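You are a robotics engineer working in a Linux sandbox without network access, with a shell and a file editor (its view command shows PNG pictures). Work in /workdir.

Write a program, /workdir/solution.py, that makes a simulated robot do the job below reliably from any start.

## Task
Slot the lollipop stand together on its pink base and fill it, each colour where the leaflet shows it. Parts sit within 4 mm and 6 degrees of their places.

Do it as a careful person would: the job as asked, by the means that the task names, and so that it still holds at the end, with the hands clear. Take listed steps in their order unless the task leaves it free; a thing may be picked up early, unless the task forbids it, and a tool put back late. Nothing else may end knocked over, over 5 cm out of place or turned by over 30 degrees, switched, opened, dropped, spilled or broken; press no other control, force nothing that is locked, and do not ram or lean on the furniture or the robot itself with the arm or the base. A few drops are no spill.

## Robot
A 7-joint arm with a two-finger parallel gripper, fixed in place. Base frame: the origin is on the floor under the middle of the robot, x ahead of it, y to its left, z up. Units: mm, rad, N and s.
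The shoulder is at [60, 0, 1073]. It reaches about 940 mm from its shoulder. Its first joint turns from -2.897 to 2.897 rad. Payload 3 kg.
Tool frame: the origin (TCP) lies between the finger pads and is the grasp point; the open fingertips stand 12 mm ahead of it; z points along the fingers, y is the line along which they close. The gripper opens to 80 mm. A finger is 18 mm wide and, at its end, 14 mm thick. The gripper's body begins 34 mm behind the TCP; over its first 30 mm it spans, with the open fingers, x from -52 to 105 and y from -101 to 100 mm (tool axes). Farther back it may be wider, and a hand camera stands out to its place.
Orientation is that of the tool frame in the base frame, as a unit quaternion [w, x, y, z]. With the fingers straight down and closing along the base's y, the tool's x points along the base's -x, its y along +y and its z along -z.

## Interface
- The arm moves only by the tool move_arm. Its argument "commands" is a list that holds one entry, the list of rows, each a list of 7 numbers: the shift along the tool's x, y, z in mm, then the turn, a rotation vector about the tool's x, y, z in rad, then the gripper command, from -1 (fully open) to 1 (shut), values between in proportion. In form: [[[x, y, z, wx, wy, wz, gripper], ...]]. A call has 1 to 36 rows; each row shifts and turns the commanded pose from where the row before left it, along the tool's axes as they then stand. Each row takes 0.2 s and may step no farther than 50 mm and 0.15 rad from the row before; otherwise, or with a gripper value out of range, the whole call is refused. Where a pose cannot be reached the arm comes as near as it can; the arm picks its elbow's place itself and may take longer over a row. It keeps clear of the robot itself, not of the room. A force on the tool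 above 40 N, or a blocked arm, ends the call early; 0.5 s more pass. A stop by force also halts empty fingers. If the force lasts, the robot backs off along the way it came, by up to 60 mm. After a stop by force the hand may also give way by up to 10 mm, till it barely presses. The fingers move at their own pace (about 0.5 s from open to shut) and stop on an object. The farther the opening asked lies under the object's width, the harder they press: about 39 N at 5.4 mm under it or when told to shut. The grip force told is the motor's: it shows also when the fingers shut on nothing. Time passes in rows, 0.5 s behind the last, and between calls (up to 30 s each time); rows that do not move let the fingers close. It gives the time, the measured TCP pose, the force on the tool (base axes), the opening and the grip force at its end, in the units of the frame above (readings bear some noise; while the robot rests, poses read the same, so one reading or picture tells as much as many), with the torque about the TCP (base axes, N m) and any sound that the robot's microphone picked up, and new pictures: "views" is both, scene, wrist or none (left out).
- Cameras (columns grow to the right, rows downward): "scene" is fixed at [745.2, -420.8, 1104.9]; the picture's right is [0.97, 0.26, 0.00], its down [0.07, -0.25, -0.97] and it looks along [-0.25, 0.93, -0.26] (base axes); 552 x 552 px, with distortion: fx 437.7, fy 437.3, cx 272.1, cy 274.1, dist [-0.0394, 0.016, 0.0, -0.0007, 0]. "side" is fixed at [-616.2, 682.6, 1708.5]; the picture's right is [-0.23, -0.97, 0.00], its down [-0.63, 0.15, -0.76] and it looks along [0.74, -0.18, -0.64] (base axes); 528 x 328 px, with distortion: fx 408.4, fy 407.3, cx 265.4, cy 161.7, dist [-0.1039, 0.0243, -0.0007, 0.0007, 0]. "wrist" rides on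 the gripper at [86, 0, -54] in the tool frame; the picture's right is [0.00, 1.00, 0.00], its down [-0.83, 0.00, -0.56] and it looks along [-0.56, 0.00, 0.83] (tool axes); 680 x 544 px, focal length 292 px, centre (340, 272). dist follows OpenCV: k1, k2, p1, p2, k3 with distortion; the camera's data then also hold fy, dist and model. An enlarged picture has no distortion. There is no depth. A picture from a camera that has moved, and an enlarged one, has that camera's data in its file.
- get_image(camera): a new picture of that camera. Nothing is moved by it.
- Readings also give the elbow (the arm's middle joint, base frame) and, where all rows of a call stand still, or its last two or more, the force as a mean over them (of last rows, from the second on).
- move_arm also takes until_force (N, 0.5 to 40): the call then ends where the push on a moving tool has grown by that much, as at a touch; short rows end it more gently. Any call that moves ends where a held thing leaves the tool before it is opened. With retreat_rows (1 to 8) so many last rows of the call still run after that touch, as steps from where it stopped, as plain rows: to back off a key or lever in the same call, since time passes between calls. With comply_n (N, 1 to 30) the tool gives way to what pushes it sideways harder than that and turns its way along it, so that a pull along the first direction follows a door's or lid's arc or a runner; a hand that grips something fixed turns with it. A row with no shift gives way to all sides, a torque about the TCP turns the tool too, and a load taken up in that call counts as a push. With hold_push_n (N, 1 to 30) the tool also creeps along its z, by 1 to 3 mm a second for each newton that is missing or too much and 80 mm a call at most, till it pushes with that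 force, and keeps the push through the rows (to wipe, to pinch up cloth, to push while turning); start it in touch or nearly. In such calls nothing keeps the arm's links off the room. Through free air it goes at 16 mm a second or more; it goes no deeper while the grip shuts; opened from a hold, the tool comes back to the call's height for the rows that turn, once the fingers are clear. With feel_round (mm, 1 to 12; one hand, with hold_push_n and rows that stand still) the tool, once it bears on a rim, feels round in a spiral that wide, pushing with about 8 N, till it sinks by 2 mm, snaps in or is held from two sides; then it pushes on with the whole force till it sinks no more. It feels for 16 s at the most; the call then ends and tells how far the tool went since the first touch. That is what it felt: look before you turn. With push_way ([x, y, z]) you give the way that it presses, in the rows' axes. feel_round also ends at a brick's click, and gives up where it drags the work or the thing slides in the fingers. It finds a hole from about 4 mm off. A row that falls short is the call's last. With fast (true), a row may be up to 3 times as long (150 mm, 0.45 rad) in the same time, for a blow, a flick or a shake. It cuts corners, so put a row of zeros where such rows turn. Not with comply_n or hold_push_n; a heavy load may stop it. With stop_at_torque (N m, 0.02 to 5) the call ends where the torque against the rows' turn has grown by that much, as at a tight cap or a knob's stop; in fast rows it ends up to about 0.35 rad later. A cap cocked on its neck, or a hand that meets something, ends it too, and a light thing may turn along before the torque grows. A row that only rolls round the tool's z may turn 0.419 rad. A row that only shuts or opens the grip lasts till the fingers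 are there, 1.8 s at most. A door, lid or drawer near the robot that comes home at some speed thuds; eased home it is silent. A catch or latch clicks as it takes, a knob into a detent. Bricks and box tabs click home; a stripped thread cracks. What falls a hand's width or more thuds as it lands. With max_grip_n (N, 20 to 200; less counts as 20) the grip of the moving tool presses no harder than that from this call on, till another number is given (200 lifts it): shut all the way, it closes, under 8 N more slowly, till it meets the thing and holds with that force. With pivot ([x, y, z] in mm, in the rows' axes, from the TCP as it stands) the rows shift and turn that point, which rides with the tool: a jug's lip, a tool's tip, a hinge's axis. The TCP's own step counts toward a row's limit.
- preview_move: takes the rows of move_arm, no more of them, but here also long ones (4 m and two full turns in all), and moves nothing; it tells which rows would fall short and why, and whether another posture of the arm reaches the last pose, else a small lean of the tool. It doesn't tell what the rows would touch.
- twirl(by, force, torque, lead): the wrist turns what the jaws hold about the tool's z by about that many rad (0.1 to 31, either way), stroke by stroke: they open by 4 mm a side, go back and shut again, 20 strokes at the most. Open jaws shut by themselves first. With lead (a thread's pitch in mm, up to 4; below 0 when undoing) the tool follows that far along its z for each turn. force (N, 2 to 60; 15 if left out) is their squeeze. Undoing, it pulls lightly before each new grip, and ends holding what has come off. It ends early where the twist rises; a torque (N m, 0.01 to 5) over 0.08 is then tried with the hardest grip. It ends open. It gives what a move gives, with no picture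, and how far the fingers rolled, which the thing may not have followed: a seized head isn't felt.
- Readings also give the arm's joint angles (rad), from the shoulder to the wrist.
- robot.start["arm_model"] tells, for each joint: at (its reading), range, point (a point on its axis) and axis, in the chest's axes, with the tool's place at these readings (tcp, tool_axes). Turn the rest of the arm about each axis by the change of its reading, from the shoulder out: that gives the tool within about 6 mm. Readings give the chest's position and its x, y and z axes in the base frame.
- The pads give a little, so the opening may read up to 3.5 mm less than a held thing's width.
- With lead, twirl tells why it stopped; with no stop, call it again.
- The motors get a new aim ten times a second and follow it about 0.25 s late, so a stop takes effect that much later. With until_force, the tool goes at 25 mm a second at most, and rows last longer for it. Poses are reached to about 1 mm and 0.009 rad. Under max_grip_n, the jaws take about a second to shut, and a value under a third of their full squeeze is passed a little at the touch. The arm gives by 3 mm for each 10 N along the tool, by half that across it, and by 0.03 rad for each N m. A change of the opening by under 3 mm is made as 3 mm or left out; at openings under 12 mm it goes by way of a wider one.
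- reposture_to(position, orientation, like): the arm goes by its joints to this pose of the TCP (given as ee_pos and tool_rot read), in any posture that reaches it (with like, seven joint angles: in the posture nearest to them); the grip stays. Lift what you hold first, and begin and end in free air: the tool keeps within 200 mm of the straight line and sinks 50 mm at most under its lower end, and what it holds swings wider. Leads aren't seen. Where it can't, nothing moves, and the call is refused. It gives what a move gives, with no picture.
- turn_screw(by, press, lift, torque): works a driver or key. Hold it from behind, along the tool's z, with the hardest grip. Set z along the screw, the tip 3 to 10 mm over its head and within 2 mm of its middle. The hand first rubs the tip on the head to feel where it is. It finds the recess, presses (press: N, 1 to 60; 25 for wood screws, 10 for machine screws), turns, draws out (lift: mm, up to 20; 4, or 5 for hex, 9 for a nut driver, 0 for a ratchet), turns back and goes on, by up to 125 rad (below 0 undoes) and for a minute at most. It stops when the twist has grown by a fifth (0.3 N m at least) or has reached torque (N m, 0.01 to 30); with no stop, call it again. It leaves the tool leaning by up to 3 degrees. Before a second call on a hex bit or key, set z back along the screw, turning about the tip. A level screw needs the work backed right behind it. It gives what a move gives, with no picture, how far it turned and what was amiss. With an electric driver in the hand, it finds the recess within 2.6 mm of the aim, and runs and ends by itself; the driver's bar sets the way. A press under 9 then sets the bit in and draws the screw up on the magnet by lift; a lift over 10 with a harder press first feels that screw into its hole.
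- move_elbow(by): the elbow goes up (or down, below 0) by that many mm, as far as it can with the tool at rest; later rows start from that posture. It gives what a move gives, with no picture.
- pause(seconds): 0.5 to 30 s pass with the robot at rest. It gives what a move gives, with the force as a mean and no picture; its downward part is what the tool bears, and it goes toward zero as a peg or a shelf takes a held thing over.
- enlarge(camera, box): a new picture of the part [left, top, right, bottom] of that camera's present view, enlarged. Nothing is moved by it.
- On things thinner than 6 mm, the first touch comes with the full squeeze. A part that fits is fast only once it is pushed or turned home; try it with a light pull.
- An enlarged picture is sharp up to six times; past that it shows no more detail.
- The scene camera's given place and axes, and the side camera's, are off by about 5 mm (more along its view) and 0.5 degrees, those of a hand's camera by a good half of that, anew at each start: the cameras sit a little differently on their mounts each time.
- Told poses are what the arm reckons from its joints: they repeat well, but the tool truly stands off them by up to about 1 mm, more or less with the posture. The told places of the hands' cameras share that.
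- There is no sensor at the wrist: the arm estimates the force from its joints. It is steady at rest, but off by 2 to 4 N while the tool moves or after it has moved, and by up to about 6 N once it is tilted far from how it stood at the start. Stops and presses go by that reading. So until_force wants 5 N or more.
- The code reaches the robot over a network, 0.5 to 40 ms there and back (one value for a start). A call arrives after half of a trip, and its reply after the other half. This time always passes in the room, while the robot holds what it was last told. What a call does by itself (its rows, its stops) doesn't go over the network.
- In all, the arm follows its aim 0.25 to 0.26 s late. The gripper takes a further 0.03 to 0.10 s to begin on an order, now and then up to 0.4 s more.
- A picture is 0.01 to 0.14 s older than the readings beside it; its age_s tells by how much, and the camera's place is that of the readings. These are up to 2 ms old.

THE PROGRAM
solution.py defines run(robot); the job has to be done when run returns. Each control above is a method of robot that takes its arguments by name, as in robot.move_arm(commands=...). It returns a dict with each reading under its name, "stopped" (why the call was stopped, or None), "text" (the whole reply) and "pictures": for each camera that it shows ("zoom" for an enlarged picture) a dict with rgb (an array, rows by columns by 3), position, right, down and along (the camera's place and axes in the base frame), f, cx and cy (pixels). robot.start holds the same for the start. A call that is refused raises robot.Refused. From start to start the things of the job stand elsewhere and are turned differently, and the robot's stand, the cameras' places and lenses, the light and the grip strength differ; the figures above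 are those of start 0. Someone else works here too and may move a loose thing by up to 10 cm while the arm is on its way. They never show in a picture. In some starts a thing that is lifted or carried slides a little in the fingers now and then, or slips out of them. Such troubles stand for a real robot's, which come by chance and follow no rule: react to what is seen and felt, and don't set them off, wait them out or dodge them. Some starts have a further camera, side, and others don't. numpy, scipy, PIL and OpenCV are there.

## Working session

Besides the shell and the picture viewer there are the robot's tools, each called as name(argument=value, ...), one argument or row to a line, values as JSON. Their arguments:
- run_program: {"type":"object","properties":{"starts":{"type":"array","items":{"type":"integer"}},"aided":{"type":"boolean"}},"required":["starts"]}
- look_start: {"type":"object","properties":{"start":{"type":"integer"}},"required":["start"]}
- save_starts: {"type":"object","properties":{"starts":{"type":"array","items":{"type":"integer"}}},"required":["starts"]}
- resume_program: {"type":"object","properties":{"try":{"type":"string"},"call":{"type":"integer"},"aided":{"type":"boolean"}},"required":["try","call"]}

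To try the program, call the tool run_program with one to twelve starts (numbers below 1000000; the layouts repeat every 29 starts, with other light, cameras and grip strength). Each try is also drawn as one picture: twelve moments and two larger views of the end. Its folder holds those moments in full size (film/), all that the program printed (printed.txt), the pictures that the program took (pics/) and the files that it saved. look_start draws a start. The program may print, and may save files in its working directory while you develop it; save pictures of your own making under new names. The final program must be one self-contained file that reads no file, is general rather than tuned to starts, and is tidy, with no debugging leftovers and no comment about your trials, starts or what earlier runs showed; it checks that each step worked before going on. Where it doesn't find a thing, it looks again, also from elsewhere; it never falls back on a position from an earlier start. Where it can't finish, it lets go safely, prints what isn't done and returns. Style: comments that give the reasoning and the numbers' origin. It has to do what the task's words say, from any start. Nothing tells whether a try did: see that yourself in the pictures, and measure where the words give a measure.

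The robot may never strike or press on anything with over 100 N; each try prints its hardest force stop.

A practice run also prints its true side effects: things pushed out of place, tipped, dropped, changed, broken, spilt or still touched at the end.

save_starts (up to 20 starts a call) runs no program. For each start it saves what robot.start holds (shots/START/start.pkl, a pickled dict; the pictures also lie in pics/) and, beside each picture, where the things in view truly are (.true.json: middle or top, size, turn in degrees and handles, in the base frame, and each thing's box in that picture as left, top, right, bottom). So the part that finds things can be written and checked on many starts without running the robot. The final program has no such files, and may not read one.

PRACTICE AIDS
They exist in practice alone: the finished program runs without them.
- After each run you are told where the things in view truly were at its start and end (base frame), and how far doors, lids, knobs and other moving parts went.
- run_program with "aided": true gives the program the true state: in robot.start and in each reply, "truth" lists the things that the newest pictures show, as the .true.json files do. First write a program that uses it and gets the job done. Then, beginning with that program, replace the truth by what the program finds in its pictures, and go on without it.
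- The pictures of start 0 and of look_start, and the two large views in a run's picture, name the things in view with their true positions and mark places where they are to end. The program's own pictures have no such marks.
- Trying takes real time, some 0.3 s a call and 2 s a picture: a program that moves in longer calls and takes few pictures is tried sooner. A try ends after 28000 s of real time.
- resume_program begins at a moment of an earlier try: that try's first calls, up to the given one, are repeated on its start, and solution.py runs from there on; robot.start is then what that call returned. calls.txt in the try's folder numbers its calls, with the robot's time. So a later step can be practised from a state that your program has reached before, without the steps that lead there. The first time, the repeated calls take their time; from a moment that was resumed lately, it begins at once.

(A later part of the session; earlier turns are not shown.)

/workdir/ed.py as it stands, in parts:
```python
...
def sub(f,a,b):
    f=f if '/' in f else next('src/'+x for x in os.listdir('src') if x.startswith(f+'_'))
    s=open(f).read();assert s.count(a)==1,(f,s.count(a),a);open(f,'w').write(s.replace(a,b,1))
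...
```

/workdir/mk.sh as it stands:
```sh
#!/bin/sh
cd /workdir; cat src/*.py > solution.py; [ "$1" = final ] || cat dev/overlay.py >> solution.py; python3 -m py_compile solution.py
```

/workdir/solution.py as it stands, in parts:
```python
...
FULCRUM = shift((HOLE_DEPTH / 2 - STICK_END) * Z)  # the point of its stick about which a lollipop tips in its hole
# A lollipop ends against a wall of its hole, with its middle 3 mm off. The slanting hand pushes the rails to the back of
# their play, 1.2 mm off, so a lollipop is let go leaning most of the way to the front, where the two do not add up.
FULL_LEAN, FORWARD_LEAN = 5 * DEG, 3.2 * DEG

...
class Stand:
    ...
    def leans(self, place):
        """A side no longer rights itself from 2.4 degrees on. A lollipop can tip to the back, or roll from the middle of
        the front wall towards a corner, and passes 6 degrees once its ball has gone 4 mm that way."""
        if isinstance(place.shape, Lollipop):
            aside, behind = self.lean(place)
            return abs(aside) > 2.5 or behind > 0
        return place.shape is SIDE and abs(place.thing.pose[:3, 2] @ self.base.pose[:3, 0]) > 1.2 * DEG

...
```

```bash
cd /workdir && cat src/c_shapes.py; cat tools.py; cat ed.py
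```

```text
# ---------------------------------------------------------------------------------------------------------------------
# The kit. Sizes are measured in enlarged pictures of the parts. Each part's origin is the middle of its underside, with
# x along its length; a lollipop's is the middle of its ball, with the stick pointing down.
# ---------------------------------------------------------------------------------------------------------------------

BASE_HEIGHT, SLOT_X, SLOT_DEPTH = 24.0, 92.0, 14.0
SIDE_HEIGHT, POST_X, POST_WIDTH, FORK_X, FORK_FLOOR = 175.0, 48.5, 33.0, 48.0, 150.0
SEATS = ((6.0, 85.0), (-42.0, 40.0))  # middle and height of a side's back and front seat for a rail
LIP_HEIGHT = 10.0
RAIL_WIDTH, RAIL_HEIGHT, RAIL_NOTCH, HOLE_XS, HOLE_DEPTH = 30.0, 22.0, 5.0, (-56.0, 0.0, 56.0), 18.0
CARD_HEIGHT, CARD_THICKNESS, CARD_NOTCH = 92.0, 3.0, 12.0
BALL_RADIUS, FRILL_RADIUS, STICK_RADIUS, STICK_START, STICK_END = 13.6, 6.2, 1.97, 22.3, 77.5
GROOVE_YS, GROOVE_FLOOR, HOLDER_HEIGHT = (-44.0, 0.0, 44.0), 6.0, 26.0
SHEET = shift(5 * Z) @ turn(-30 * DEG * X)  # the A3 sheet on its easel: x to the reader's right, z up the page
FLAVOURS = ("red", "yellow", "green")


def edge(start, end, normal_a, normal_b):
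    """Samples of a convex edge: rows of place, direction and the normals of the two faces that meet in it."""
    start, end = np.array(start, float), np.array(end, float)
    count = int(max(2, 2.5 * np.sqrt(norm(end - start))))  # short edges get more than their share: they fix the ends
    places = start + np.outer((np.arange(count) + 1) / (count + 1), end - start)
    return np.hstack([places, np.tile(np.r_[unit(end - start), normal_a, normal_b], (count, 1))])


def prism(outline, thickness):
    """Edges of a panel in the xz plane, from its outline taken anticlockwise."""
    corners = np.insert(np.array(outline, float), 1, 0, axis=1)
    half, edges = thickness / 2 * Y, []
    for before, here, after in zip(np.roll(corners, 1, 0), corners, np.roll(corners, -1, 0)):
        behind, ahead = np.cross(Y, unit(here - before)), np.cross(Y, unit(after - here))
        edges += [edge(here + s * half, after + s * half, ahead, s * Y) for s in (1, -1)]
        if behind @ unit(after - here) < -0.4:  # a convex corner, and not a step of a rounding
            edges.append(edge(here - half, here + half, behind, ahead))
    return np.vstack(edges)


def slab(length, width, top, bottom=0):
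    return prism([(-length / 2, bottom), (length / 2, bottom), (length / 2, top), (-length / 2, top)], width)


def notched(height, half_notch, depth, rounding=0):
    """Outline of a part, 216 mm long, whose two notches go over the sides."""
    notch = [(-half_notch, 0), (-half_notch, depth), (half_notch, depth), (half_notch, 0)]
    corner = [(108 - rounding * (1 - np.cos(angle)), height - rounding * (1 - np.sin(angle)))
              for angle in np.linspace(0, np.pi / 2, 5 if rounding else 1)]
    return [(-108, 0), *[(at + x, z) for at in (-SLOT_X, SLOT_X) for x, z in notch], (108, 0),
            *corner, *[(-x, z) for x, z in corner[::-1]]]


def rim(corners, lean):
    """Edges round an opening, taken anticlockwise from above, whose wall leans out by that much from upright."""
    return np.vstack([edge(a, b, Z, np.cos(lean) * np.cross(Z, unit(b - a)) + np.sin(lean) * Z)
                      for a, b in zip(corners, np.roll(corners, -1, 0))])


class Shape:
    """What a kind of thing looks like (colour, edges) and what room it takes (boxes, balls)."""

    def __init__(self, name, colour, boxes, edges=None, least_score=1.2):
        self.name, self.colour, self.boxes, self.edges = name, colour, boxes, edges
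        self.balls = balls_in(boxes, 8)
        self.inside = self.balls[::1 + len(self.balls) // 150, :3]
        self.least_score = least_score  # share of the edges seen plus share of the inside that has the colour

    def outline(self, eye):
        """Places, directions and outward normals of the edges that face the eye; creases have no outward normal."""
        places, directions, a, b = np.split(self.edges, 4, axis=1)
        sees_a, sees_b = (((eye - places) * normal).sum(1) > 0 for normal in (a, b))
        shown = (sees_a | sees_b) & ~hidden(places, eye, self.boxes, grow=-0.11 * self.boxes[0][1].min())
        return places[shown], directions[shown], ((a + b) * (sees_a ^ sees_b)[:, None])[shown]


class Part(Shape):
    """A shape whose feet go into the stand, and find their way from play off.

    snags are the heights above their place at which the feet can meet something instead, from the first to the last.
    sag is about how far it can slide down in the fingers and still be held: it is carried that much higher.
    bias is how much too high it tends to be measured in the hand, which happens to a thing that is seen edge on.
    """

    def __init__(self, *shape, feet, snags, play, sag, bias=0):
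        super().__init__(*shape)
        self.feet, self.play, self.sag = np.array(feet, float), play, sag
        self.entry, self.home = snags[0], 0.56 * snags[-1] + bias  # below home it is past the last snag


class Lollipop(Part):
    PROFILE = ([(18 - down, down, -1) for down in (9, 10.3, 11.6, 13)]  # radius, way down from the ball's middle, slope
               + [(0.44 * down - 3, down, 0.44) for down in (17, 19, 21)]
               + [(STICK_RADIUS, down, 0) for down in np.linspace(STICK_START + 4, STICK_END - 4, 9)])

    def __init__(self, colour):
        super().__init__(colour + " lollipop", colour, [
            box(0, 0, 0, 0, 0, 0, BALL_RADIUS), box(0, 0, 0, 0, -18, -18, 7),
            box(0, 0, 0, 0, STICK_RADIUS - STICK_END, -STICK_START, STICK_RADIUS)],
            feet=[-STICK_END * Z], snags=[HOLE_DEPTH], play=2, sag=10)
        self.balls = balls_in(self.boxes, 3)
        self.inside = 9 * unit(np.array(list(itertools.product((-1, 0, 1), repeat=3))))

    def outline(self, eye):
        """The limbs of the ball, of the wrapper's neck and of the stick, the frill's rim and the stick's end."""
        across = unit(np.cross(Z, eye))
        around = np.arange(0, 360, 9)[:, None] * DEG
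        lean = BALL_RADIUS / norm(eye)
        ring = np.cos(around) * across + np.sin(around) * np.cross(unit(eye), across)
        normals = np.sqrt(max(0, 1 - lean ** 2)) * ring + lean * unit(eye)
        rows = [np.r_[BALL_RADIUS * n, unit(np.cross(n, eye)), n] for n in normals if n[2] > -0.45]
        for (radius, down, flare), s in itertools.product(self.PROFILE, (1, -1)):
            facing = (radius - flare * (eye[2] + down)) / max(norm(eye[:2]), 1)  # where the eye's ray grazes the cone
            if abs(facing) < 0.6:
                spoke = facing * np.cross(across, Z) + s * np.sqrt(1 - facing ** 2) * across
                rows.append(np.r_[radius * spoke - down * Z, unit(Z - flare * spoke), unit(spoke + flare * Z)])
        height = unit(eye + STICK_START * Z)[2]
        if abs(height) < 0.35:  # the crimped rim makes a clean line only when it is seen nearly edge on
            for angle in np.array([-55, -45, -35, -25, 25, 35, 45, 55]) * DEG:
                spoke = np.cos(angle) * np.copysign(1, height) * np.cross(across, Z) + np.sin(angle) * across
                rows.append(np.r_[FRILL_RADIUS * spoke - STICK_START * Z, np.cross(Z, spoke), -Z])
        end = (STICK_RADIUS - STICK_END) * Z
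        beyond = -unit(np.cross(eye - end, across))
        for angle in np.linspace(-0.6, 0.6, 7):
            n = np.cos(angle) * beyond + np.sin(angle) * across
            rows.append(np.r_[end + STICK_RADIUS * n, unit(np.cross(n, eye - end)), n])
        places, directions, normals = np.split(np.array(rows), 3, axis=1)
        rays = unit(eye - places)
        behind_ball = (norm(np.cross(places, rays), axis=1) < BALL_RADIUS + 1) & ((places * rays).sum(1) < -5)
        return places[~behind_ball], directions[~behind_ball], normals[~behind_ball]


BASE = Shape("base", "pink", [box(-118, 118, -78, 78, 0, BASE_HEIGHT)], np.vstack(
    [slab(236, 156, BASE_HEIGHT, 4)]  # it stands on feet
    + [rim(np.insert(rectangle(6.8, 131) + [x, 0], 2, BASE_HEIGHT - 0.8, axis=1), 0)
       for x in (-SLOT_X, SLOT_X)]))  # the dark of a slot begins below its chamfer
SIDE = Part("side", "wood", [
    box(-65, 65, -3, 3, 0, 40), box(-65, -57.5, -3, 3, 30, 50), box(-26.5, -10, -3, 3, 30, 50),
    box(-18, 65, -3, 3, 30, 85), box(-18, -9.5, -3, 3, 75, 95), box(21.5, 40, -3, 3, 75, 95),
    box(32, 65, -3, 3, 75, 150), box(32, 46, -3, 3, 140, 175), box(50, 65, -3, 3, 140, 175)], prism([
        (-65, 0), (65, 0), (65, 175), (51.7, 175), (50, 172), (50, 150), (46, 150), (46, 172), (44.3, 175), (32, 175),
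        (32, 95), (23, 95), (21.5, 92.5), (21.5, 85), (-9.5, 85), (-9.5, 92.5), (-11, 95), (-18, 95), (-18, 50),
        (-25, 50), (-26.5, 47.5), (-26.5, 40), (-57.5, 40), (-57.5, 47.5), (-59, 50), (-65, 50)], 6),
    feet=[-65 * X, 65 * X], snags=[SLOT_DEPTH], play=1.5, sag=20)
RAIL = Part("rail", "white", [box(-108, 108, -15, 15, 0, RAIL_HEIGHT)], np.vstack(
    [prism(notched(RAIL_HEIGHT, 3.5, RAIL_NOTCH), RAIL_WIDTH)]
    + [rim(np.array([3.9 * level(a) + [x, 0, RAIL_HEIGHT] for a in np.arange(0, 360, 30) * DEG]), 45 * DEG)
       for x in HOLE_XS]),
    feet=[-SLOT_X * X, SLOT_X * X], snags=[LIP_HEIGHT + RAIL_NOTCH, RAIL_NOTCH], play=1, sag=5)
CARD = Part("card", "blue", [box(-108, 108, -1.5, 1.5, 0, CARD_HEIGHT)],
            prism(notched(CARD_HEIGHT, 3.7, CARD_NOTCH, 4), CARD_THICKNESS), 0.65,
            feet=[-SLOT_X * X, SLOT_X * X], snags=[SIDE_HEIGHT - FORK_FLOOR + CARD_NOTCH, CARD_NOTCH],
            play=1, sag=15, bias=2.5)
HOLDER = Shape("panel holder", "wood", [box(-115, 115, -62, 62, 0, HOLDER_HEIGHT)],
               slab(230, 124, HOLDER_HEIGHT), 0.9)
BLOCK = Shape("drilled block", "wood", [box(-90, 90, -55, 55, 0, 28)], slab(180, 110, 28))
LEAFLET = Shape("leaflet", "white", moved(SHEET, [box(-210, 210, 0, 4, 0, 297)]),
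                (slab(420, 1, 297).reshape(-1, 3) @ SHEET[:3, :3].T).reshape(-1, 12) + np.pad(SHEET[:3, 3], (0, 9)))
LOLLIPOPS = {colour: Lollipop(colour) for colour in FLAVOURS}
KIT = {LEAFLET: 1, SIDE: 2, RAIL: 2, CARD: 1, **dict.fromkeys(LOLLIPOPS.values(), 2)}


class Thing:
    """One thing on the table, in the hand or in the stand."""

    def __init__(self, shape, pose):
        self.shape, self.pose = shape, pose

    @property
    def boxes(self):
        return moved(self.pose, self.shape.boxes)

    @property
    def middle(self):
        return carry(self.pose, self.shape.balls[:, :3].mean(0))


def rolled(pose, quarters):
    """A rail's pose, turned about its length by so many quarter turns."""
    return pose @ shift(RAIL_HEIGHT / 2 * Z) @ turn(quarters * np.pi / 2 * X) @ shift(-RAIL_HEIGHT / 2 * Z)


def quarters_over(thing):
    """By how many quarter turns a lying rail has rolled over."""
    x, y, z = thing.pose[2, :3]
    return round(np.arctan2(y, z) / (np.pi / 2)) if thing.shape is RAIL and abs(x) < 0.8 else 0


def lying(thing, height):
    """The nearest pose in which a thing lies on a level surface: on its underside, or on ball and stick's end."""
    up = Z
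    if isinstance(thing.shape, Lollipop):
        dip = np.arcsin((BALL_RADIUS - STICK_RADIUS) / (STICK_END - STICK_RADIUS))
        up, height = np.cos(dip) * level(heading(thing.pose[:3, 2])) + np.sin(dip) * Z, height + BALL_RADIUS
    return shift(*thing.pose[:2, 3], height) @ swing(thing.pose[:3, 2], up) @ shift(-thing.pose[:3, 3]) @ thing.pose


def on_end(rail, height):
    """The hand is too wide to roll a rail back at the table. Stood on end, it can be taken by the right faces."""
    return shift(*rail.pose[:2, 3], height + 108) @ turn(np.pi / 2 * Y)


def boxes_of(things, but=()):
    return [b for thing in things if thing not in but for b in thing.boxes]


import pickle,json,glob,numpy as np
def truth(s):
    th={}
    for f in sorted(glob.glob(f'/workdir/shots/{s}/pics/*.true.json')):
        for t in json.load(open(f))['things']:
            th[(t['name'],tuple(t.get('centre',t.get('top',[]))))]=t
    return [t for k,t in sorted(th.items())]
def start(s):
    return pickle.load(open(f'/workdir/shots/{s}/start.pkl','rb'))
def montage(files,out,cols=3,scale=1.0):
    import cv2
    ims=[cv2.imread(f) if isinstance(f,str) else f for f in files]
    ims=[cv2.resize(i,None,fx=scale,fy=scale,interpolation=cv2.INTER_AREA if scale<1 else cv2.INTER_CUBIC) if scale!=1 else i for i in ims]
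    h=max(i.shape[0] for i in ims);w=max(i.shape[1] for i in ims)
    cols=min(cols,len(ims))
    W=np.zeros((h*((len(ims)+cols-1)//cols),w*cols,3),np.uint8)
    for k,i in enumerate(ims): W[(k//cols)*h:(k//cols)*h+i.shape[0],(k%cols)*w:(k%cols)*w+i.shape[1]]=i
    cv2.imwrite(out,W)
def proj(P,X):
    d=np.asarray(X,float)-P['position'];z=d@P['along']
    return np.stack([P['cx']+P['f']*(d@P['right'])/z,P['cy']+P['f']*(d@P['down'])/z],-1)
def rectify(P,o,a,b,ra,rb,k,grid=10):
    import cv2
    A,B=np.meshgrid(np.arange(ra[0],ra[1],1/k),np.arange(rb[1],rb[0],-1/k))
    uv=(proj(P,o+A[...,None]*a+B[...,None]*b)-.5).astype(np.float32)
    im=cv2.remap(P['rgb'][...,::-1].copy(),uv[...,0],uv[...,1],cv2.INTER_CUBIC)
    if grid:
        ov=im.copy()
        for x in range(int(np.ceil(ra[0]/grid))*grid,int(ra[1]),grid):
            u=int(round((x-ra[0])*k));cv2.line(ov,(u,0),(u,im.shape[0]),(255,0,0),1)
            if x%(2*grid)==0:
                for t in(im,ov):cv2.putText(t,str(x),(u-8,10),0,.35,(0,255,255),1)
        for y in range(int(np.ceil(rb[0]/grid))*grid,int(rb[1]),grid):
            v=int(round((rb[1]-y)*k));cv2.line(ov,(0,v),(im.shape[1],v),(255,0,0),1)
            if y%(2*grid)==0:
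                for t in(im,ov):cv2.putText(t,str(y),(0,v+3),0,.35,(0,255,255),1)
        im=cv2.addWeighted(im,.75,ov,.25,0)
    return im
def ld(f): return pickle.load(open(f,'rb'))
def src(parts='abcde'):
    return ''.join(open(f).read() for f in sorted(glob.glob('/workdir/src/*.py')) if f.split('/')[-1][0] in parts)
def load(parts='abcdefghij'):
    import importlib,sys
    open('/tmp/sol_mod.py','w').write(src(parts));sys.path.insert(0,'/tmp');return importlib.import_module('sol_mod')
def overlay(M,view,things,scale=1):
    import cv2
    im=cv2.resize(np.ascontiguousarray(view.raw[...,::-1]),None,fx=scale,fy=scale,interpolation=cv2.INTER_CUBIC)
    for t in things:
        s=M.Sighting(view,t.shape,t.pose,M.boxes_of(things,[t]))
        for p,o in zip(s.pixels,s.on_outline): cv2.circle(im,tuple(np.int32(((p+.5)*scale-.5)*16)),14,(0,0,0) if o else (255,0,255),-1,cv2.LINE_AA,4)
    return im
def run_dir(s): return sorted(glob.glob(f'/workdir/runs/*_start{s}'))[-1] if '_' not in str(s) else f'/workdir/runs/{s}'
def logged(M,s,n):
    import cv2
    D=ld(f'{run_dir(s)}/v{n:03d}.pkl');cam=M.Camera();cam.gains,cam.offset=D['gains'],D['offset']
    v=M.View(dict(D['pic'],rgb=cv2.imdecode(D['png'],1)),cam,M.moved(D['tool'],[M.PALM]+M.finger_boxes(D['opening'])))
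    sh={x.name:x for x in [M.BASE,M.SIDE,M.RAIL,M.CARD,M.HOLDER,M.BLOCK,M.LEAFLET,*M.LOLLIPOPS.values()]}
    th=[M.Thing(sh[a],p) for a,p,h in D['things']];D['held']=next((t for t,x in zip(th,D['things']) if x[2]),None)
    return v,th,D
def job_from(M,s,n):
    v,th,D=logged(M,s,n)
    class R: start=globals()['start'](0);Refused=Exception
    j=M.Job(R);j.scene.things=th;j.scene.table_height=D['h'];j.scene.table_outline=D['outline']
    j.arm.posture=D['posture'];j.arm.tool=j.arm.aim=D['tool'];j.arm.camera=v.camera;j.arm.opening=D['opening']
    j.stand=M.Stand(j.base,(['green','red','yellow'],['red','yellow','green']))
    for p in j.stand.places:
        for t in j.scene.all(p.shape):
            if M.norm(t.middle-M.Thing(p.shape,j.stand.due(p)).middle)<10 and t is not D['held']: p.thing=t
    if D['held']: j.held=D['held'];j.hold=M.inv(D['tool'])@j.held.pose
    return j,v,D
def lib_job(M,s):
    D=ld('/workdir/dev/scenes.pkl')[s]
    class R: start=globals()['start'](0);Refused=Exception
    sh={x.name:x for x in [M.BASE,M.SIDE,M.RAIL,M.CARD,M.HOLDER,M.BLOCK,M.LEAFLET,*M.LOLLIPOPS.values()]}
    j=M.Job(R);j.scene.things=[M.Thing(sh[a],p) for a,p in D['things']];j.scene.table_height=D['h'];j.scene.table_outline=D['outline']
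    j.stand=M.Stand(j.base,(['green','red','yellow'],['red','yellow','green']));return j
def pic_view(M,f,cam,opening=80):
    import cv2
    from scipy.spatial.transform import Rotation
    P=json.load(open(f)); P['rgb']=cv2.imread(f[:-4]+'png')[...,::-1].copy()
    v=M.View(P,cam)
    c2t=np.eye(4); c2t[:3,3]=[86,0,-54]; c2t[:3,:3]=Rotation.from_matrix(np.c_[[0,1,0],[-.8262,0,-.5635],[-.5635,0,.8262]]).as_matrix()
    v.tool=v.told@M.inv(c2t);v.screens=M.moved(v.tool,[M.PALM,*M.finger_boxes(opening)]); return v
import os;os.chdir('/workdir')
def sub(f,a,b):
    f=f if '/' in f else next('src/'+x for x in os.listdir('src') if x.startswith(f+'_'))
    s=open(f).read();assert s.count(a)==1,(f,s.count(a),a);open(f,'w').write(s.replace(a,b,1))
def between(f,a,b,new):
    f=f if '/' in f else next('src/'+x for x in os.listdir('src') if x.startswith(f+'_'))
    s=open(f).read();i=s.index(a);k=s.index(b,i) if b else len(s);open(f,'w').write(s[:i]+new+s[k:])
```

```bash
cd /workdir && python3 - <<'E'
from ed import *
sub('h','''# A lollipop ends against a wall of its hole, with its middle 3 mm off. The slanting hand pushes the rails to the back of
# their play, 1.2 mm off, so a lollipop is let go leaning most of the way to the front, where the two do not add up.
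''','''# A lollipop ends against a wall of its hole, with its middle 3 mm off. The slanting hand pushes the rails to the back
# of their play, 1.2 mm off, so a lollipop is let go leaning most of the way to the front, where the two do not add up.
''')
sub('h','''A side no longer rights itself from 2.4 degrees on. A lollipop can tip to the back, or roll from the middle of
        the front wall towards''','''A side no longer rights itself from 2.4 degrees on. A lollipop can tip to the back, or roll from the middle
        of the front wall towards''')
E
./mk.sh final; python3 dev/lint.py; cp solution.py dev/final_v7.py; cat /tmp/e2.py; cp /tmp/e2.py dev/e2.py; cat dev/ends.py; ls ends; tail -2 ends/$(ls ends | tail -1)
```

```text
unused {'rim'}
unknown attr set()
long [] lines 2160
import sys, numpy as np
A={}
for fn in sys.argv[1:]:
  for line in open(fn):
    t=line.split(); s=t[0]; it=[(t[i],np.array(t[i+1:i+4],float)) for i in range(1,len(t),4)]
    b=it[0][1]
    S=[p for k,p in it if k=='S']
    d=S[1][:2]-S[0][:2]; a=np.arctan2(d[1],d[0])
    R=np.array([[np.cos(a),np.sin(a)],[-np.sin(a),np.cos(a)]])
    card=[p for k,p in it if k=='C'][0]
    if (R@(card[:2]-b[:2]))[1]<0: R=-R
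    loc=lambda p:R@(p[:2]-b[:2])
    o=[]
    for k,p in it[1:]:
        q=loc(p)
        if k=='S': A.setdefault('S',[]).append(q-[np.sign(q[0])*92,0])
        elif k=='L': A.setdefault('L',[]).append(q-[0,6 if p[2]>820 else -42])
        elif k=='C': A.setdefault('C',[]).append(q-[0,48])
        else:
            e=q-[56*round(q[0]/56),6 if p[2]>860 else -42]; A.setdefault('lol',[]).append(e); o.append(np.linalg.norm(e))
    print(s,np.round(o,1))
for k,v in A.items():
    v=np.array(v); print(k,v.mean(0).round(2),v.std(0).round(2),np.median(v,0).round(2))
import sys, numpy as np
for line in open(sys.argv[1]):
    t=line.split(); s=t[0]; it=[(t[i],np.array(t[i+1:i+4],float)) for i in range(1,len(t),4)]
    b=it[0][1]; a=np.radians(b[2]); R=np.array([[np.cos(a),np.sin(a)],[-np.sin(a),np.cos(a)]])
    card=[p for k,p in it if k=='C'][0]
    if (R@(card[:2]-b[:2]))[1]<0: R=-R
    loc=lambda p:R@(p[:2]-b[:2])
    out=[]; rails={}
    for k,p in it[1:]:
        q=loc(p)
        if k=='S': d=np.r_[q-[np.sign(q[0])*92,0],p[2]-837]
        elif k=='L': d=np.r_[q-[0,6 if p[2]>820 else -42],p[2]-(841 if p[2]>820 else 796)]; rails[p[2]>820]=q
        elif k=='C': d=np.r_[q-[0,48],p[2]-934]
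        else: continue
        out.append(np.linalg.norm(d))
    rows={True:[],False:[]}
    for k,p in it:
        if k in 'ryg':
            back=p[2]>860; q=loc(p)-rails[back]; x=56*round(q[0]/56); rows[back].append((x,k,q-[x,0],p[2]-(881 if back else 836)))
    print(s,'frame max %.1f'%max(out),' | '.join(' '.join('%s(%+.1f,%+.1f)%s'%(k,*d,'!' if np.abs(d).min()>2 or abs(dz)>1 else '') for x,k,d,dz in sorted(rows[b_],key=lambda r:r[0])) for b_ in (True,False)))
044.txt
047.txt
048.txt
049.txt
052.txt
060.txt
062.txt
063.txt
5044 B 528 554 -128 S 471 482 837 S 584 628 837 L 523 559 841 L 561 530 796 C 489 584 934 r 524 488 836 y 558 531 836 g 487 518 881 g 593 577 836 r 520 561 881 y 555 607 881
5045 B 524 568 -137 S 457 505 837 S 590 632 837 L 519 573 841 L 552 539 796 C 491 604 934 r 517 576 881 y 549 541 836 g 476 537 881 g 590 579 836 r 509 502 836 y 557 614 881
```

run_program(
  starts=[5046,5047,5048,5049,5050,5051,5052,5053,5054,5055],
)

```text
start 5046: the program ran to its end; ended at 732 s after 520 calls; force stops 0; side effects: none; picture: runs/067_start5046/film.png
truly, at the start (base frame, mm): stand base middle [501.0, 665.0, 752.0], turned -142.0 degrees; stepped side middle [229.0, 790.0, 833.0], turned -31.0 degrees; stepped side middle [320.0, 787.0, 833.0], turned 149.0 degrees; drilled rail middle [182.0, 617.0, 751.0], turned -21.0 degrees; drilled rail middle [372.0, 390.0, 751.0], turned 115.0 degrees; header card middle [240.0, 732.0, 792.0], turned -31.0 degrees; red lollipop middle [503.0, 303.0, 748.0], turned -5.0 degrees; yellow lollipop middle [704.0, 412.0, 748.0], turned -129.0 degrees; green lollipop middle [438.0, 458.0, 748.0], turned -178.0 degrees; green lollipop middle [580.0, 201.0, 748.0], turned -98.0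 degrees; red lollipop middle [597.0, 572.0, 748.0], turned 46.0 degrees; yellow lollipop middle [527.0, 427.0, 748.0], turned 100.0 degrees; drilled block middle [608.0, 325.0, 754.0], turned -45.0 degrees
truly, at the end (base frame, mm): stand base middle [501.0, 665.0, 752.0], turned -142.0 degrees; stepped side middle [428.0, 608.0, 837.0], turned 129.0 degrees; stepped side middle [573.0, 723.0, 837.0], turned 129.0 degrees; drilled rail middle [497.0, 671.0, 841.0], turned -142.0 degrees; drilled rail middle [527.0, 633.0, 796.0], turned 38.0 degrees; header card middle [471.0, 703.0, 934.0], turned 38.0 degrees; red lollipop middle [499.0, 669.0, 881.0], turned -173.0 degrees; yellow lollipop middle [528.0, 630.0, 836.0], turned -173.0 degrees; green lollipop middle [455.0, 634.0, 881.0], turned 177.0 degrees; green lollipop middle [572.0, 666.0, 836.0], turned -176.0 degrees; red lollipop middle [484.0, 595.0, 836.0], turned 172.0 degrees; yellow lollipop middle [543.0, 703.0, 881.0], turned -149.0 degrees; drilled block middle [608.0, 325.0, 754.0], turned -45.0 degrees; leaflet middle [874.0, 514.0, 873.0], turned -51.0 degrees

start 5047: the program ran to its end; ended at 761 s after 498 calls; force stops 0; side effects: none; picture: runs/067_start5047/film.png
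truly, at the start (base frame, mm): stand base middle [284.0, 536.0, 752.0], turned -48.0 degrees; stepped side middle [91.0, 779.0, 833.0], turned -11.0 degrees; stepped side middle [178.0, 808.0, 833.0], turned 169.0 degrees; drilled rail middle [-17.0, 590.0, 751.0], turned 132.0 degrees; drilled rail middle [272.0, 247.0, 751.0], turned -58.0 degrees; header card middle [122.0, 729.0, 792.0], turned -11.0 degrees; red lollipop middle [612.0, 357.0, 748.0], turned 59.0 degrees; yellow lollipop middle [77.0, 490.0, 748.0], turned 35.0 degrees; green lollipop middle [497.0, 340.0, 748.0], turned -172.0 degrees; green lollipop middle [213.0, 435.0, 748.0], turned -132.0 degrees; red lollipop middle [505.0, 452.0, 748.0], turned 58.0 degrees; yellow lollipop middle [445.0, 149.0, 748.0], turned -84.0 degrees
truly, at the end (base frame, mm): stand base middle [284.0, 536.0, 752.0], turned -48.0 degrees; stepped side middle [222.0, 605.0, 837.0], turned 42.0 degrees; stepped side middle [346.0, 469.0, 837.0], turned 42.0 degrees; drilled rail middle [253.0, 509.0, 796.0], turned 132.0 degrees; drilled rail middle [289.0, 542.0, 841.0], turned -48.0 degrees; header card middle [320.0, 569.0, 934.0], turned -48.0 degrees; red lollipop middle [287.0, 539.0, 881.0], turned 96.0 degrees; yellow lollipop middle [324.0, 498.0, 881.0], turned -111.0 degrees; green lollipop middle [288.0, 466.0, 836.0], turned 139.0 degrees; green lollipop middle [249.0, 580.0, 881.0], turned 119.0 degrees; red lollipop middle [213.0, 549.0, 836.0], turned 86.0 degrees; yellow lollipop middle [251.0, 507.0, 836.0], turned 106.0 degrees; drilled block middle [396.0, 325.0, 754.0], turned -45.0 degrees; leaflet middle [623.0, 606.0, 873.0], turned -48.0 degrees

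start 5048: the program ran to its end; ended at 783 s after 537 calls; force stops 0; side effects: none; picture: runs/067_start5048/film.png
truly, at the start (base frame, mm): stand base middle [400.0, 499.0, 752.0], turned -46.0 degrees; stepped side middle [210.0, 765.0, 833.0], turned -28.0 degrees; stepped side middle [301.0, 767.0, 833.0], turned 152.0 degrees; drilled rail middle [124.0, 619.0, 751.0], turned -21.0 degrees; drilled rail middle [291.0, 383.0, 751.0], turned -43.0 degrees; header card middle [225.0, 707.0, 792.0], turned -28.0 degrees; red lollipop middle [585.0, 464.0, 748.0], turned 95.0 degrees; yellow lollipop middle [616.0, 117.0, 749.0], turned 8.0 degrees; green lollipop middle [691.0, 333.0, 748.0], turned -141.0 degrees; green lollipop middle [389.0, 246.0, 748.0], turned 93.0 degrees; red lollipop middle [624.0, 412.0, 748.0], turned -76.0 degrees; yellow lollipop middle [511.0, 185.0, 748.0], turned -15.0 degrees; drilled block middle [573.0, 290.0, 754.0], turned -45.0 degrees
truly, at the end (base frame, mm): stand base middle [400.0, 499.0, 752.0], turned -46.0 degrees; stepped side middle [336.0, 566.0, 837.0], turned 44.0 degrees; stepped side middle [465.0, 434.0, 837.0], turned 44.0 degrees; drilled rail middle [405.0, 505.0, 841.0], turned -46.0 degrees; drilled rail middle [371.0, 471.0, 796.0], turned -46.0 degrees; header card middle [435.0, 534.0, 934.0], turned -46.0 degrees; red lollipop middle [330.0, 508.0, 836.0], turned 143.0 degrees; yellow lollipop middle [369.0, 468.0, 836.0], turned -96.0 degrees; green lollipop middle [408.0, 428.0, 836.0], turned 163.0 degrees; green lollipop middle [364.0, 542.0, 881.0], turned 164.0 degrees; red lollipop middle [403.0, 502.0, 881.0], turned 138.0 degrees; yellow lollipop middle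 [442.0, 462.0, 881.0], turned 177.0 degrees; drilled block middle [573.0, 290.0, 754.0], turned -45.0 degrees; leaflet middle [767.0, 500.0, 873.0], turned -46.0 degrees
Trying again: the rail is not where it was
Trying again: the yellow lollipop is not where it was

start 5049: the program ran to its end; ended at 850 s after 579 calls; force stops 0; side effects: none; picture: runs/067_start5049/film.png
truly, at the start (base frame, mm): stand base middle [578.0, 456.0, 752.0], turned -44.0 degrees; stepped side middle [333.0, 643.0, 833.0], turned -13.0 degrees; stepped side middle [421.0, 668.0, 833.0], turned 167.0 degrees; drilled rail middle [221.0, 539.0, 751.0], turned 130.0 degrees; drilled rail middle [502.0, 335.0, 751.0], turned -41.0 degrees; header card middle [362.0, 591.0, 792.0], turned -13.0 degrees; red lollipop middle [671.0, 142.0, 748.0], turned 43.0 degrees; yellow lollipop middle [485.0, 247.0, 749.0], turned 17.0 degrees; green lollipop middle [867.0, 148.0, 748.0], turned 134.0 degrees; green lollipop middle [847.0, 233.0, 748.0], turned 173.0 degrees; red lollipop middle [588.0, 157.0, 748.0], turned 41.0 degrees; yellow lollipop middle [729.0, 370.0, 748.0], turned -74.0 degrees; drilled block middle [714.0, 219.0, 754.0], turned -45.0 degrees
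truly, at the end (base frame, mm): stand base middle [578.0, 456.0, 752.0], turned -44.0 degrees; stepped side middle [512.0, 520.0, 837.0], turned 46.0 degrees; stepped side middle [645.0, 393.0, 837.0], turned 46.0 degrees; drilled rail middle [583.0, 461.0, 841.0], turned 136.0 degrees; drilled rail middle [550.0, 427.0, 796.0], turned 136.0 degrees; header card middle [612.0, 492.0, 934.0], turned 136.0 degrees; red lollipop middle [507.0, 463.0, 836.0], turned 79.0 degrees; yellow lollipop middle [548.0, 425.0, 836.0], turned -110.0 degrees; green lollipop middle [540.0, 498.0, 881.0], turned 133.0 degrees; green lollipop middle [589.0, 386.0, 836.0], turned -168.0 degrees; red lollipop middle [582.0, 459.0, 881.0], turned 106.0 degrees; yellow lollipop middle [622.0, 420.0, 881.0], turned 154.0 degrees; drilled block middle [714.0, 219.0, 754.0], turned -45.0 degrees
Trying again: the yellow lollipop is not where it was

start 5050: the program ran to its end; ended at 904 s after 601 calls; force stops 0; side effects: none; picture: runs/067_start5050/film.png
truly, at the start (base frame, mm): stand base middle [399.0, 555.0, 752.0], turned -47.0 degrees; stepped side middle [172.0, 763.0, 833.0], turned -45.0 degrees; stepped side middle [260.0, 738.0, 833.0], turned 135.0 degrees; drilled rail middle [41.0, 733.0, 751.0], turned 145.0 degrees; drilled rail middle [193.0, 548.0, 751.0], turned 148.0 degrees; header card middle [169.0, 703.0, 792.0], turned -45.0 degrees; red lollipop middle [604.0, 455.0, 748.0], turned -160.0 degrees; yellow lollipop middle [612.0, 325.0, 793.0], turned -19.0 degrees; green lollipop middle [267.0, 405.0, 749.0], turned -38.0 degrees; green lollipop middle [615.0, 208.0, 748.0], turned 110.0 degrees; red lollipop middle [593.0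, 204.0, 749.0], turned 34.0 degrees; yellow lollipop middle [335.0, 345.0, 748.0], turned -100.0 degrees
truly, at the end (base frame, mm): stand base middle [399.0, 555.0, 752.0], turned -47.0 degrees; stepped side middle [336.0, 623.0, 837.0], turned 43.0 degrees; stepped side middle [462.0, 488.0, 837.0], turned 43.0 degrees; drilled rail middle [404.0, 560.0, 841.0], turned 133.0 degrees; drilled rail middle [368.0, 527.0, 796.0], turned 133.0 degrees; header card middle [434.0, 588.0, 934.0], turned -47.0 degrees; red lollipop middle [402.0, 557.0, 881.0], turned 139.0 degrees; yellow lollipop middle [439.0, 517.0, 881.0], turned -7.0 degrees; green lollipop middle [404.0, 485.0, 836.0], turned 51.0 degrees; green lollipop middle [364.0, 598.0, 881.0], turned 168.0 degrees; red lollipop middle [329.0, 566.0, 836.0], turned 77.0 degrees; yellow lollipop middle [367.0, 525.0, 836.0], turned 137.0 degrees; drilled block middle [544.0, 341.0, 754.0], turned -36.0 degrees; leaflet middle [762.0, 527.0, 873.0], turned -46.0 degrees
Trying again: the red lollipop had to be pushed into the open
Trying again: the green lollipop is not where it was
Trying again: the yellow lollipop is not where it was

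start 5051: the program ran to its end; ended at 833 s after 563 calls; force stops 0; side effects: none; picture: runs/067_start5051/film.png
truly, at the start (base frame, mm): stand base middle [553.0, 371.0, 752.0], turned -49.0 degrees; stepped side middle [315.0, 567.0, 833.0], turned -29.0 degrees; stepped side middle [406.0, 566.0, 833.0], turned 151.0 degrees; drilled rail middle [191.0, 486.0, 751.0], turned -60.0 degrees; drilled rail middle [458.0, 268.0, 751.0], turned -48.0 degrees; header card middle [328.0, 509.0, 792.0], turned -29.0 degrees; red lollipop middle [728.0, 258.0, 748.0], turned 53.0 degrees; yellow lollipop middle [782.0, 267.0, 748.0], turned 84.0 degrees; green lollipop middle [324.0, 323.0, 748.0], turned -130.0 degrees; green lollipop middle [561.0, 117.0, 748.0], turned 15.0 degrees; red lollipop middle [912.0, 50.0, 748.0], turned 161.0 degrees; yellow lollipop middle [728.0, -21.0, 748.0], turned 0.0 degrees; panel holder middle [349.0, 547.0, 753.0], turned -29.0 degrees
truly, at the end (base frame, mm): stand base middle [553.0, 371.0, 752.0], turned -49.0 degrees; stepped side middle [494.0, 441.0, 837.0], turned 41.0 degrees; stepped side middle [614.0, 302.0, 837.0], turned 41.0 degrees; drilled rail middle [559.0, 376.0, 841.0], turned 131.0 degrees; drilled rail middle [523.0, 344.0, 796.0], turned 131.0 degrees; header card middle [591.0, 403.0, 934.0], turned 131.0 degrees; red lollipop middle [557.0, 374.0, 881.0], turned 112.0 degrees; yellow lollipop middle [520.0, 342.0, 836.0], turned 82.0 degrees; green lollipop middle [557.0, 300.0, 836.0], turned 153.0 degrees; green lollipop middle [520.0, 416.0, 881.0], turned 116.0 degrees; red lollipop middle [484.0, 385.0, 836.0], turned 98.0 degrees; yellow lollipop middle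 [593.0, 331.0, 881.0], turned 176.0 degrees; leaflet middle [864.0, 392.0, 873.0], turned -42.0 degrees; drilled block middle [714.0, 148.0, 754.0], turned -45.0 degrees

start 5052: the program ran to its end; ended at 914 s after 596 calls; force stops 0; side effects: none; picture: runs/067_start5052/film.png
truly, at the start (base frame, mm): stand base middle [524.0, 496.0, 752.0], turned -38.0 degrees; stepped side middle [297.0, 711.0, 833.0], turned -20.0 degrees; stepped side middle [387.0, 724.0, 833.0], turned 160.0 degrees; drilled rail middle [194.0, 584.0, 751.0], turned 143.0 degrees; drilled rail middle [396.0, 430.0, 751.0], turned -49.0 degrees; header card middle [319.0, 655.0, 792.0], turned -20.0 degrees; red lollipop middle [680.0, 360.0, 748.0], turned -162.0 degrees; yellow lollipop middle [419.0, 290.0, 748.0], turned -61.0 degrees; green lollipop middle [575.0, 152.0, 748.0], turned -144.0 degrees; green lollipop middle [692.0, 69.0, 748.0], turned 128.0 degrees; red lollipop middle [538.0, 261.0, 748.0], turned -77.0 degrees; yellow lollipop middle [762.0, 422.0, 748.0], turned -123.0 degrees; panel holder middle [334.0, 697.0, 753.0], turned -20.0 degrees
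truly, at the end (base frame, mm): stand base middle [524.0, 497.0, 752.0], turned -38.0 degrees; stepped side middle [452.0, 554.0, 837.0], turned 52.0 degrees; stepped side middle [597.0, 440.0, 837.0], turned 52.0 degrees; drilled rail middle [529.0, 502.0, 841.0], turned -38.0 degrees; drilled rail middle [499.0, 464.0, 796.0], turned -38.0 degrees; header card middle [554.0, 535.0, 934.0], turned 142.0 degrees; red lollipop middle [453.0, 496.0, 836.0], turned 104.0 degrees; yellow lollipop middle [496.0, 462.0, 836.0], turned 96.0 degrees; green lollipop middle [483.0, 533.0, 881.0], turned 97.0 degrees; green lollipop middle [542.0, 427.0, 836.0], turned -170.0 degrees; red lollipop middle [527.0, 499.0, 881.0], turned 113.0 degrees; yellow lollipop middle [570.0, 466.0, 881.0], turned -180.0 degrees; leaflet middle [838.0, 536.0, 873.0], turned -46.0 degrees; drilled block middle [679.0, 255.0, 754.0], turned -45.0 degrees
Trying again: the red lollipop is not where it was
Trying again: the rail has slipped out

start 5053: the program ran to its end; ended at 1039 s after 654 calls; force stops 0; side effects: none; picture: runs/067_start5053/film.png
truly, at the start (base frame, mm): stand base middle [558.0, 361.0, 752.0], turned -45.0 degrees; stepped side middle [377.0, 610.0, 833.0], turned -70.0 degrees; stepped side middle [446.0, 550.0, 833.0], turned 110.0 degrees; drilled rail middle [283.0, 435.0, 751.0], turned -54.0 degrees; drilled rail middle [441.0, 213.0, 751.0], turned 138.0 degrees; header card middle [350.0, 557.0, 792.0], turned -70.0 degrees; red lollipop middle [824.0, 206.0, 748.0], turned 140.0 degrees; yellow lollipop middle [668.0, 456.0, 748.0], turned -73.0 degrees; green lollipop middle [898.0, 138.0, 748.0], turned 100.0 degrees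; green lollipop middle [450.0, 290.0, 748.0], turned -147.0 degrees; red lollipop middle [821.0, 21.0, 748.0], turned 124.0 degrees; yellow lollipop middle [560.0, 124.0, 748.0], turned 144.0 degrees; panel holder middle [391.0, 572.0, 753.0], turned -70.0 degrees
truly, at the end (base frame, mm): stand base middle [558.0, 361.0, 752.0], turned -45.0 degrees; stepped side middle [494.0, 427.0, 837.0], turned 45.0 degrees; stepped side middle [624.0, 296.0, 837.0], turned 45.0 degrees; drilled rail middle [563.0, 366.0, 841.0], turned -45.0 degrees; drilled rail middle [530.0, 332.0, 796.0], turned -45.0 degrees; header card middle [593.0, 395.0, 934.0], turned 135.0 degrees; red lollipop middle [561.0, 365.0, 881.0], turned 141.0 degrees; yellow lollipop middle [601.0, 325.0, 881.0], turned 108.0 degrees; green lollipop middle [567.0, 291.0, 836.0], turned 147.0 degrees; green lollipop middle [522.0, 404.0, 881.0], turned 98.0 degrees; red lollipop middle [488.0, 369.0, 836.0], turned 113.0 degrees; yellow lollipop middle [527.0, 330.0, 836.0], turned 87.0 degrees; drilled block middle [714.0, 149.0, 754.0], turned -45.0 degrees; leaflet middle [946.0, 351.0, 873.0], turned -42.0 degrees

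start 5054: the program ran to its end; ended at 642 s after 462 calls; force stops 0; side effects: none; picture: runs/067_start5054/film.png
truly, at the start (base frame, mm): stand base middle [433.0, 566.0, 752.0], turned 36.0 degrees; stepped side middle [163.0, 697.0, 833.0], turned -42.0 degrees; stepped side middle [252.0, 677.0, 833.0], turned 138.0 degrees; drilled rail middle [57.0, 590.0, 751.0], turned 141.0 degrees; drilled rail middle [310.0, 314.0, 751.0], turned -41.0 degrees; header card middle [163.0, 638.0, 792.0], turned -42.0 degrees; red lollipop middle [592.0, 334.0, 748.0], turned 62.0 degrees; yellow lollipop middle [570.0, 97.0, 748.0], turned 131.0 degrees; green lollipop middle [480.0, 170.0, 749.0], turned -17.0 degrees; green lollipop middle [502.0, 430.0, 748.0], turned 140.0 degrees; red lollipop middle [413.0, 185.0, 748.0], turned 120.0 degrees; yellow lollipop middle [523.0, 108.0, 748.0], turned 176.0 degrees; drilled block middle [537.0, 255.0, 754.0], turned -45.0 degrees
truly, at the end (base frame, mm): stand base middle [433.0, 566.0, 752.0], turned 36.0 degrees; stepped side middle [358.0, 513.0, 837.0], turned 126.0 degrees; stepped side middle [507.0, 621.0, 837.0], turned 126.0 degrees; drilled rail middle [429.0, 572.0, 841.0], turned 36.0 degrees; drilled rail middle [457.0, 533.0, 796.0], turned -144.0 degrees; header card middle [405.0, 605.0, 934.0], turned -144.0 degrees; red lollipop middle [430.0, 570.0, 881.0], turned -172.0 degrees; yellow lollipop middle [475.0, 602.0, 881.0], turned -152.0 degrees; green lollipop middle [505.0, 564.0, 836.0], turned -166.0 degrees; green lollipop middle [386.0, 537.0, 881.0], turned -141.0 degrees; red lollipop middle [414.0, 498.0, 836.0], turned -171.0 degrees; yellow lollipop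 middle [459.0, 532.0, 836.0], turned 177.0 degrees; leaflet middle [796.0, 564.0, 873.0], turned -46.0 degrees; drilled block middle [537.0, 255.0, 754.0], turned -45.0 degrees

start 5055: the program ran to its end; ended at 793 s after 541 calls; force stops 0; side effects: none; picture: runs/067_start5055/film.png
truly, at the start (base frame, mm): stand base middle [508.0, 601.0, 752.0], turned 52.0 degrees; stepped side middle [215.0, 724.0, 833.0], turned -13.0 degrees; stepped side middle [303.0, 749.0, 833.0], turned 167.0 degrees; drilled rail middle [146.0, 552.0, 751.0], turned 154.0 degrees; drilled rail middle [419.0, 414.0, 751.0], turned -25.0 degrees; header card middle [244.0, 672.0, 792.0], turned -13.0 degrees; red lollipop middle [714.0, 289.0, 748.0], turned -160.0 degrees; yellow lollipop middle [805.0, 173.0, 748.0], turned -124.0 degrees; green lollipop middle [483.0, 236.0, 748.0], turned 40.0 degrees; green lollipop middle [553.0, 428.0, 748.0], turned 28.0 degrees; red lollipop middle [620.0, 354.0, 748.0], turned 68.0 degrees; yellow lollipop middle [604.0, 99.0, 748.0], turned -80.0 degrees; drilled block middle [608.0, 255.0, 754.0], turned -45.0 degrees
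truly, at the end (base frame, mm): stand base middle [508.0, 601.0, 752.0], turned 52.0 degrees; stepped side middle [450.0, 529.0, 837.0], turned 142.0 degrees; stepped side middle [564.0, 674.0, 837.0], turned 142.0 degrees; drilled rail middle [540.0, 576.0, 796.0], turned 52.0 degrees; drilled rail middle [502.0, 605.0, 841.0], turned 52.0 degrees; header card middle [470.0, 632.0, 934.0], turned -128.0 degrees; red lollipop middle [505.0, 604.0, 881.0], turned -168.0 degrees; yellow lollipop middle [543.0, 574.0, 836.0], turned -178.0 degrees; green lollipop middle [577.0, 618.0, 836.0], turned -159.0 degrees; green lollipop middle [470.0, 559.0, 881.0], turned -173.0 degrees; red lollipop middle [507.0, 530.0, 836.0], turned -162.0 degrees; yellow lollipop middle [540.0, 648.0, 881.0], turned -159.0 degrees; leaflet middle [864.0, 381.0, 873.0], turned -39.0 degrees
```

```bash
cd /workdir && cat > ends/067.txt <<'E'
5046 B 501 665 -142 S 428 608 837 S 573 723 837 L 497 671 841 L 527 633 796 C 471 703 934 r 499 669 881 y 528 630 836 g 455 634 881 g 572 666 836 r 484 595 836 y 543 703 881
5047 B 284 536 -48 S 222 605 837 S 346 469 837 L 253 509 796 L 289 542 841 C 320 569 934 r 287 539 881 y 324 498 881 g 288 466 836 g 249 580 881 r 213 549 836 y 251 507 836
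5048 B 400 499 -46 S 336 566 837 S 465 434 837 L 405 505 841 L 371 471 796 C 435 534 934 r 330 508 836 y 369 468 836 g 408 428 836 g 364 542 881 r 403 502 881 y 442 462 881
5049 B 578 456 -44 S 512 520 837 S 645 393 837 L 583 461 841 L 550 427 796 C 612 492 934 r 507 463 836 y 548 425 836 g 540 498 881 g 589 386 836 r 582 459 881 y 622 420 881
5050 B 399 555 -47 S 336 623 837 S 462 488 837 L 404 560 841 L 368 527 796 C 434 588 934 r 402 557 881 y 439 517 881 g 404 485 836 g 364 598 881 r 329 566 836 y 367 525 836
5051 B 553 371 -49 S 494 441 837 S 614 302 837 L 559 376 841 L 523 344 796 C 591 403 934 r 557 374 881 y 520 342 836 g 557 300 836 g 520 416 881 r 484 385 836 y 593 331 881
5052 B 524 497 -38 S 452 554 837 S 597 440 837 L 529 502 841 L 499 464 796 C 554 535 934 r 453 496 836 y 496 462 836 g 483 533 881 g 542 427 836 r 527 499 881 y 570 466 881
5053 B 558 361 -45 S 494 427 837 S 624 296 837 L 563 366 841 L 530 332 796 C 593 395 934 r 561 365 881 y 601 325 881 g 567 291 836 g 522 404 881 r 488 369 836 y 527 330 836
5054 B 433 566 36 S 358 513 837 S 507 621 837 L 429 572 841 L 457 533 796 C 405 605 934 r 430 570 881 y 475 602 881 g 505 564 836 g 386 537 881 r 414 498 836 y 459 532 836
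5055 B 508 601 52 S 450 529 837 S 564 674 837 L 540 576 796 L 502 605 841 C 470 632 934 r 505 604 881 y 543 574 836 g 577 618 836 g 470 559 881 r 507 530 836 y 540 648 881
E
python3 dev/ends.py ends/067.txt; python3 dev/e2.py ends/067.txt; OMP_NUM_THREADS=1 python3 dev/tilts.py 067
```

```text
5046 frame max 1.4 g(+0.1,-3.3) r(+0.3,-2.8) y(-0.1,-3.1) | r(-1.3,-3.5) y(-1.1,-3.0) g(-0.2,-1.7)
5047 frame max 2.1 g(+1.0,-4.3) r(+0.9,-3.5) y(+0.1,-3.4) | r(-0.5,-3.0) y(+0.1,-2.8) g(-0.6,-2.8)
5048 frame max 2.0 g(+0.9,-3.8) r(+0.8,-3.5) y(+0.6,-3.3) | r(+0.9,-3.8) y(+0.8,-3.5) g(+0.6,-3.3)
5049 frame max 1.7 g(-0.6,-3.3) r(+0.7,-2.1) y(+0.5,-2.4) | r(+0.1,-4.0) y(-0.0,-2.8) g(+0.5,-2.4)
5050 frame max 1.1 g(+0.9,-3.3) r(+0.8,-3.5) y(-0.7,-3.7) | r(+0.9,-1.9) y(+0.8,-2.1) g(-0.7,-2.3)
5051 frame max 1.8 g(+0.2,-3.2) r(+0.2,-2.8) y(+0.3,-3.9) | r(-0.5,-2.5) y(-0.5,-3.6) g(-0.5,-3.2)
5052 frame max 1.3 g(+0.7,-3.9) r(+0.3,-3.6) y(-1.5,-3.1) | r(+0.1,-3.1) y(-1.1,-3.4) g(+0.7,-2.7)
5053 frame max 1.8 g(+0.1,-2.1) r(-0.7,-2.1) y(-0.1,-2.1) | r(+0.1,-3.5) y(-0.7,-3.5) g(-0.8,-2.8)
5054 frame max 1.2 g(+0.6,-3.0) r(-0.4,-2.2) y(-1.2,-2.8) | r(+0.6,-3.0) y(+1.0,-2.0) g(+1.1,-3.1)
5055 frame max 1.5 g(+0.1,-3.1) r(+1.1,-3.0) y(+1.3,-3.5) | r(-0.6,-2.3) y(+0.3,-3.6) g(-0.1,-3.3)
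5046 [1.9 2.3 1.8 1.4 2.4 2.4]
5047 [1.8 2.3 2.7 2.2 2.2 2.1]
5048 [1.9 1.9 1.9 1.7 1.8 1.8]
5049 [2.  1.2 1.9 1.1 1.3 1.8]
5050 [2.5 2.8 2.5 2.3 1.7 1.9]
5051 [1.1 2.  1.4 1.6 1.1 1.9]
5052 [2.8 2.8 3.4 2.4 2.8 2.1]
5053 [1.3 0.9 0.9 1.3 2.3 1.8]
5054 [1.  1.7 2.2 2.1 2.  1.4]
5055 [1.9 2.2 1.7 2.1 1.2 2.2]
S [-0.06  0.81] [0.44 0.3 ] [0.03 0.88]
L [0.02 1.25] [0.59 0.42] [0.09 1.19]
C [0.12 0.83] [0.43 0.57] [0.1  0.81]
lol [ 0.12 -1.79] [0.7 0.5] [ 0.22 -1.85]
5046  yb(+0.1,-5.9) rb(+1.5,-5.3) gb(+1.3,-5.6) gf(-0.6,-5.3) yf(-1.6,-5.1) rf(-1.3,-4.8)
5047  gb(+0.4,-6.1) rb(+0.1,-5.5) yb(+0.1,-5.2) rf(-1.4,-6.9) yf(-0.9,-6.7) gf(+0.1,-6.2)
5048  gb(+1.2,-5.5) rb(+2.0,-5.4) yb(+0.2,-6.3) rf(+2.3,-5.6) yf(+1.2,-5.9) gf(+1.8,-5.4)
5049  yb(+1.1,-6.0) rb(+1.7,-5.4) gb(-1.8,-5.4) gf(+2.1,-5.3) yf(+0.0,-6.1) rf(+0.1,-5.1)
5050  gb(+0.7,-5.2) rb(+0.3,-5.5) yb(-1.3,-5.8) rf(+0.5,-6.4) yf(+0.9,-5.9) gf(+0.5,-4.2)
5051  yb(+0.6,-5.9) rb(+0.7,-5.3) gb(+1.0,-5.8) gf(-0.4,-5.9) yf(-0.5,-6.4) rf(+0.4,-6.3)
5052  yb(-0.7,-5.5) rb(+0.7,-5.1) gb(+1.6,-6.5) gf(+1.0,-5.6) yf(-2.1,-6.2) rf(-0.6,-5.3)
5053  yb(+0.2,-5.5) rb(+0.1,-5.5) gb(+0.3,-6.1) gf(-0.1,-6.1) yf(-1.0,-6.7) rf(-0.7,-6.4)
5054  yb(-2.5,-6.1) rb(-0.8,-5.3) gb(+0.9,-5.5) gf(+0.1,-5.3) yf(+0.5,-4.2) rf(+0.4,-5.1)
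5055  yb(+1.4,-6.1) rb(-0.0,-6.2) gb(-1.2,-6.7) gf(-1.3,-5.0) yf(+0.2,-5.7) rf(-1.9,-5.1)
```

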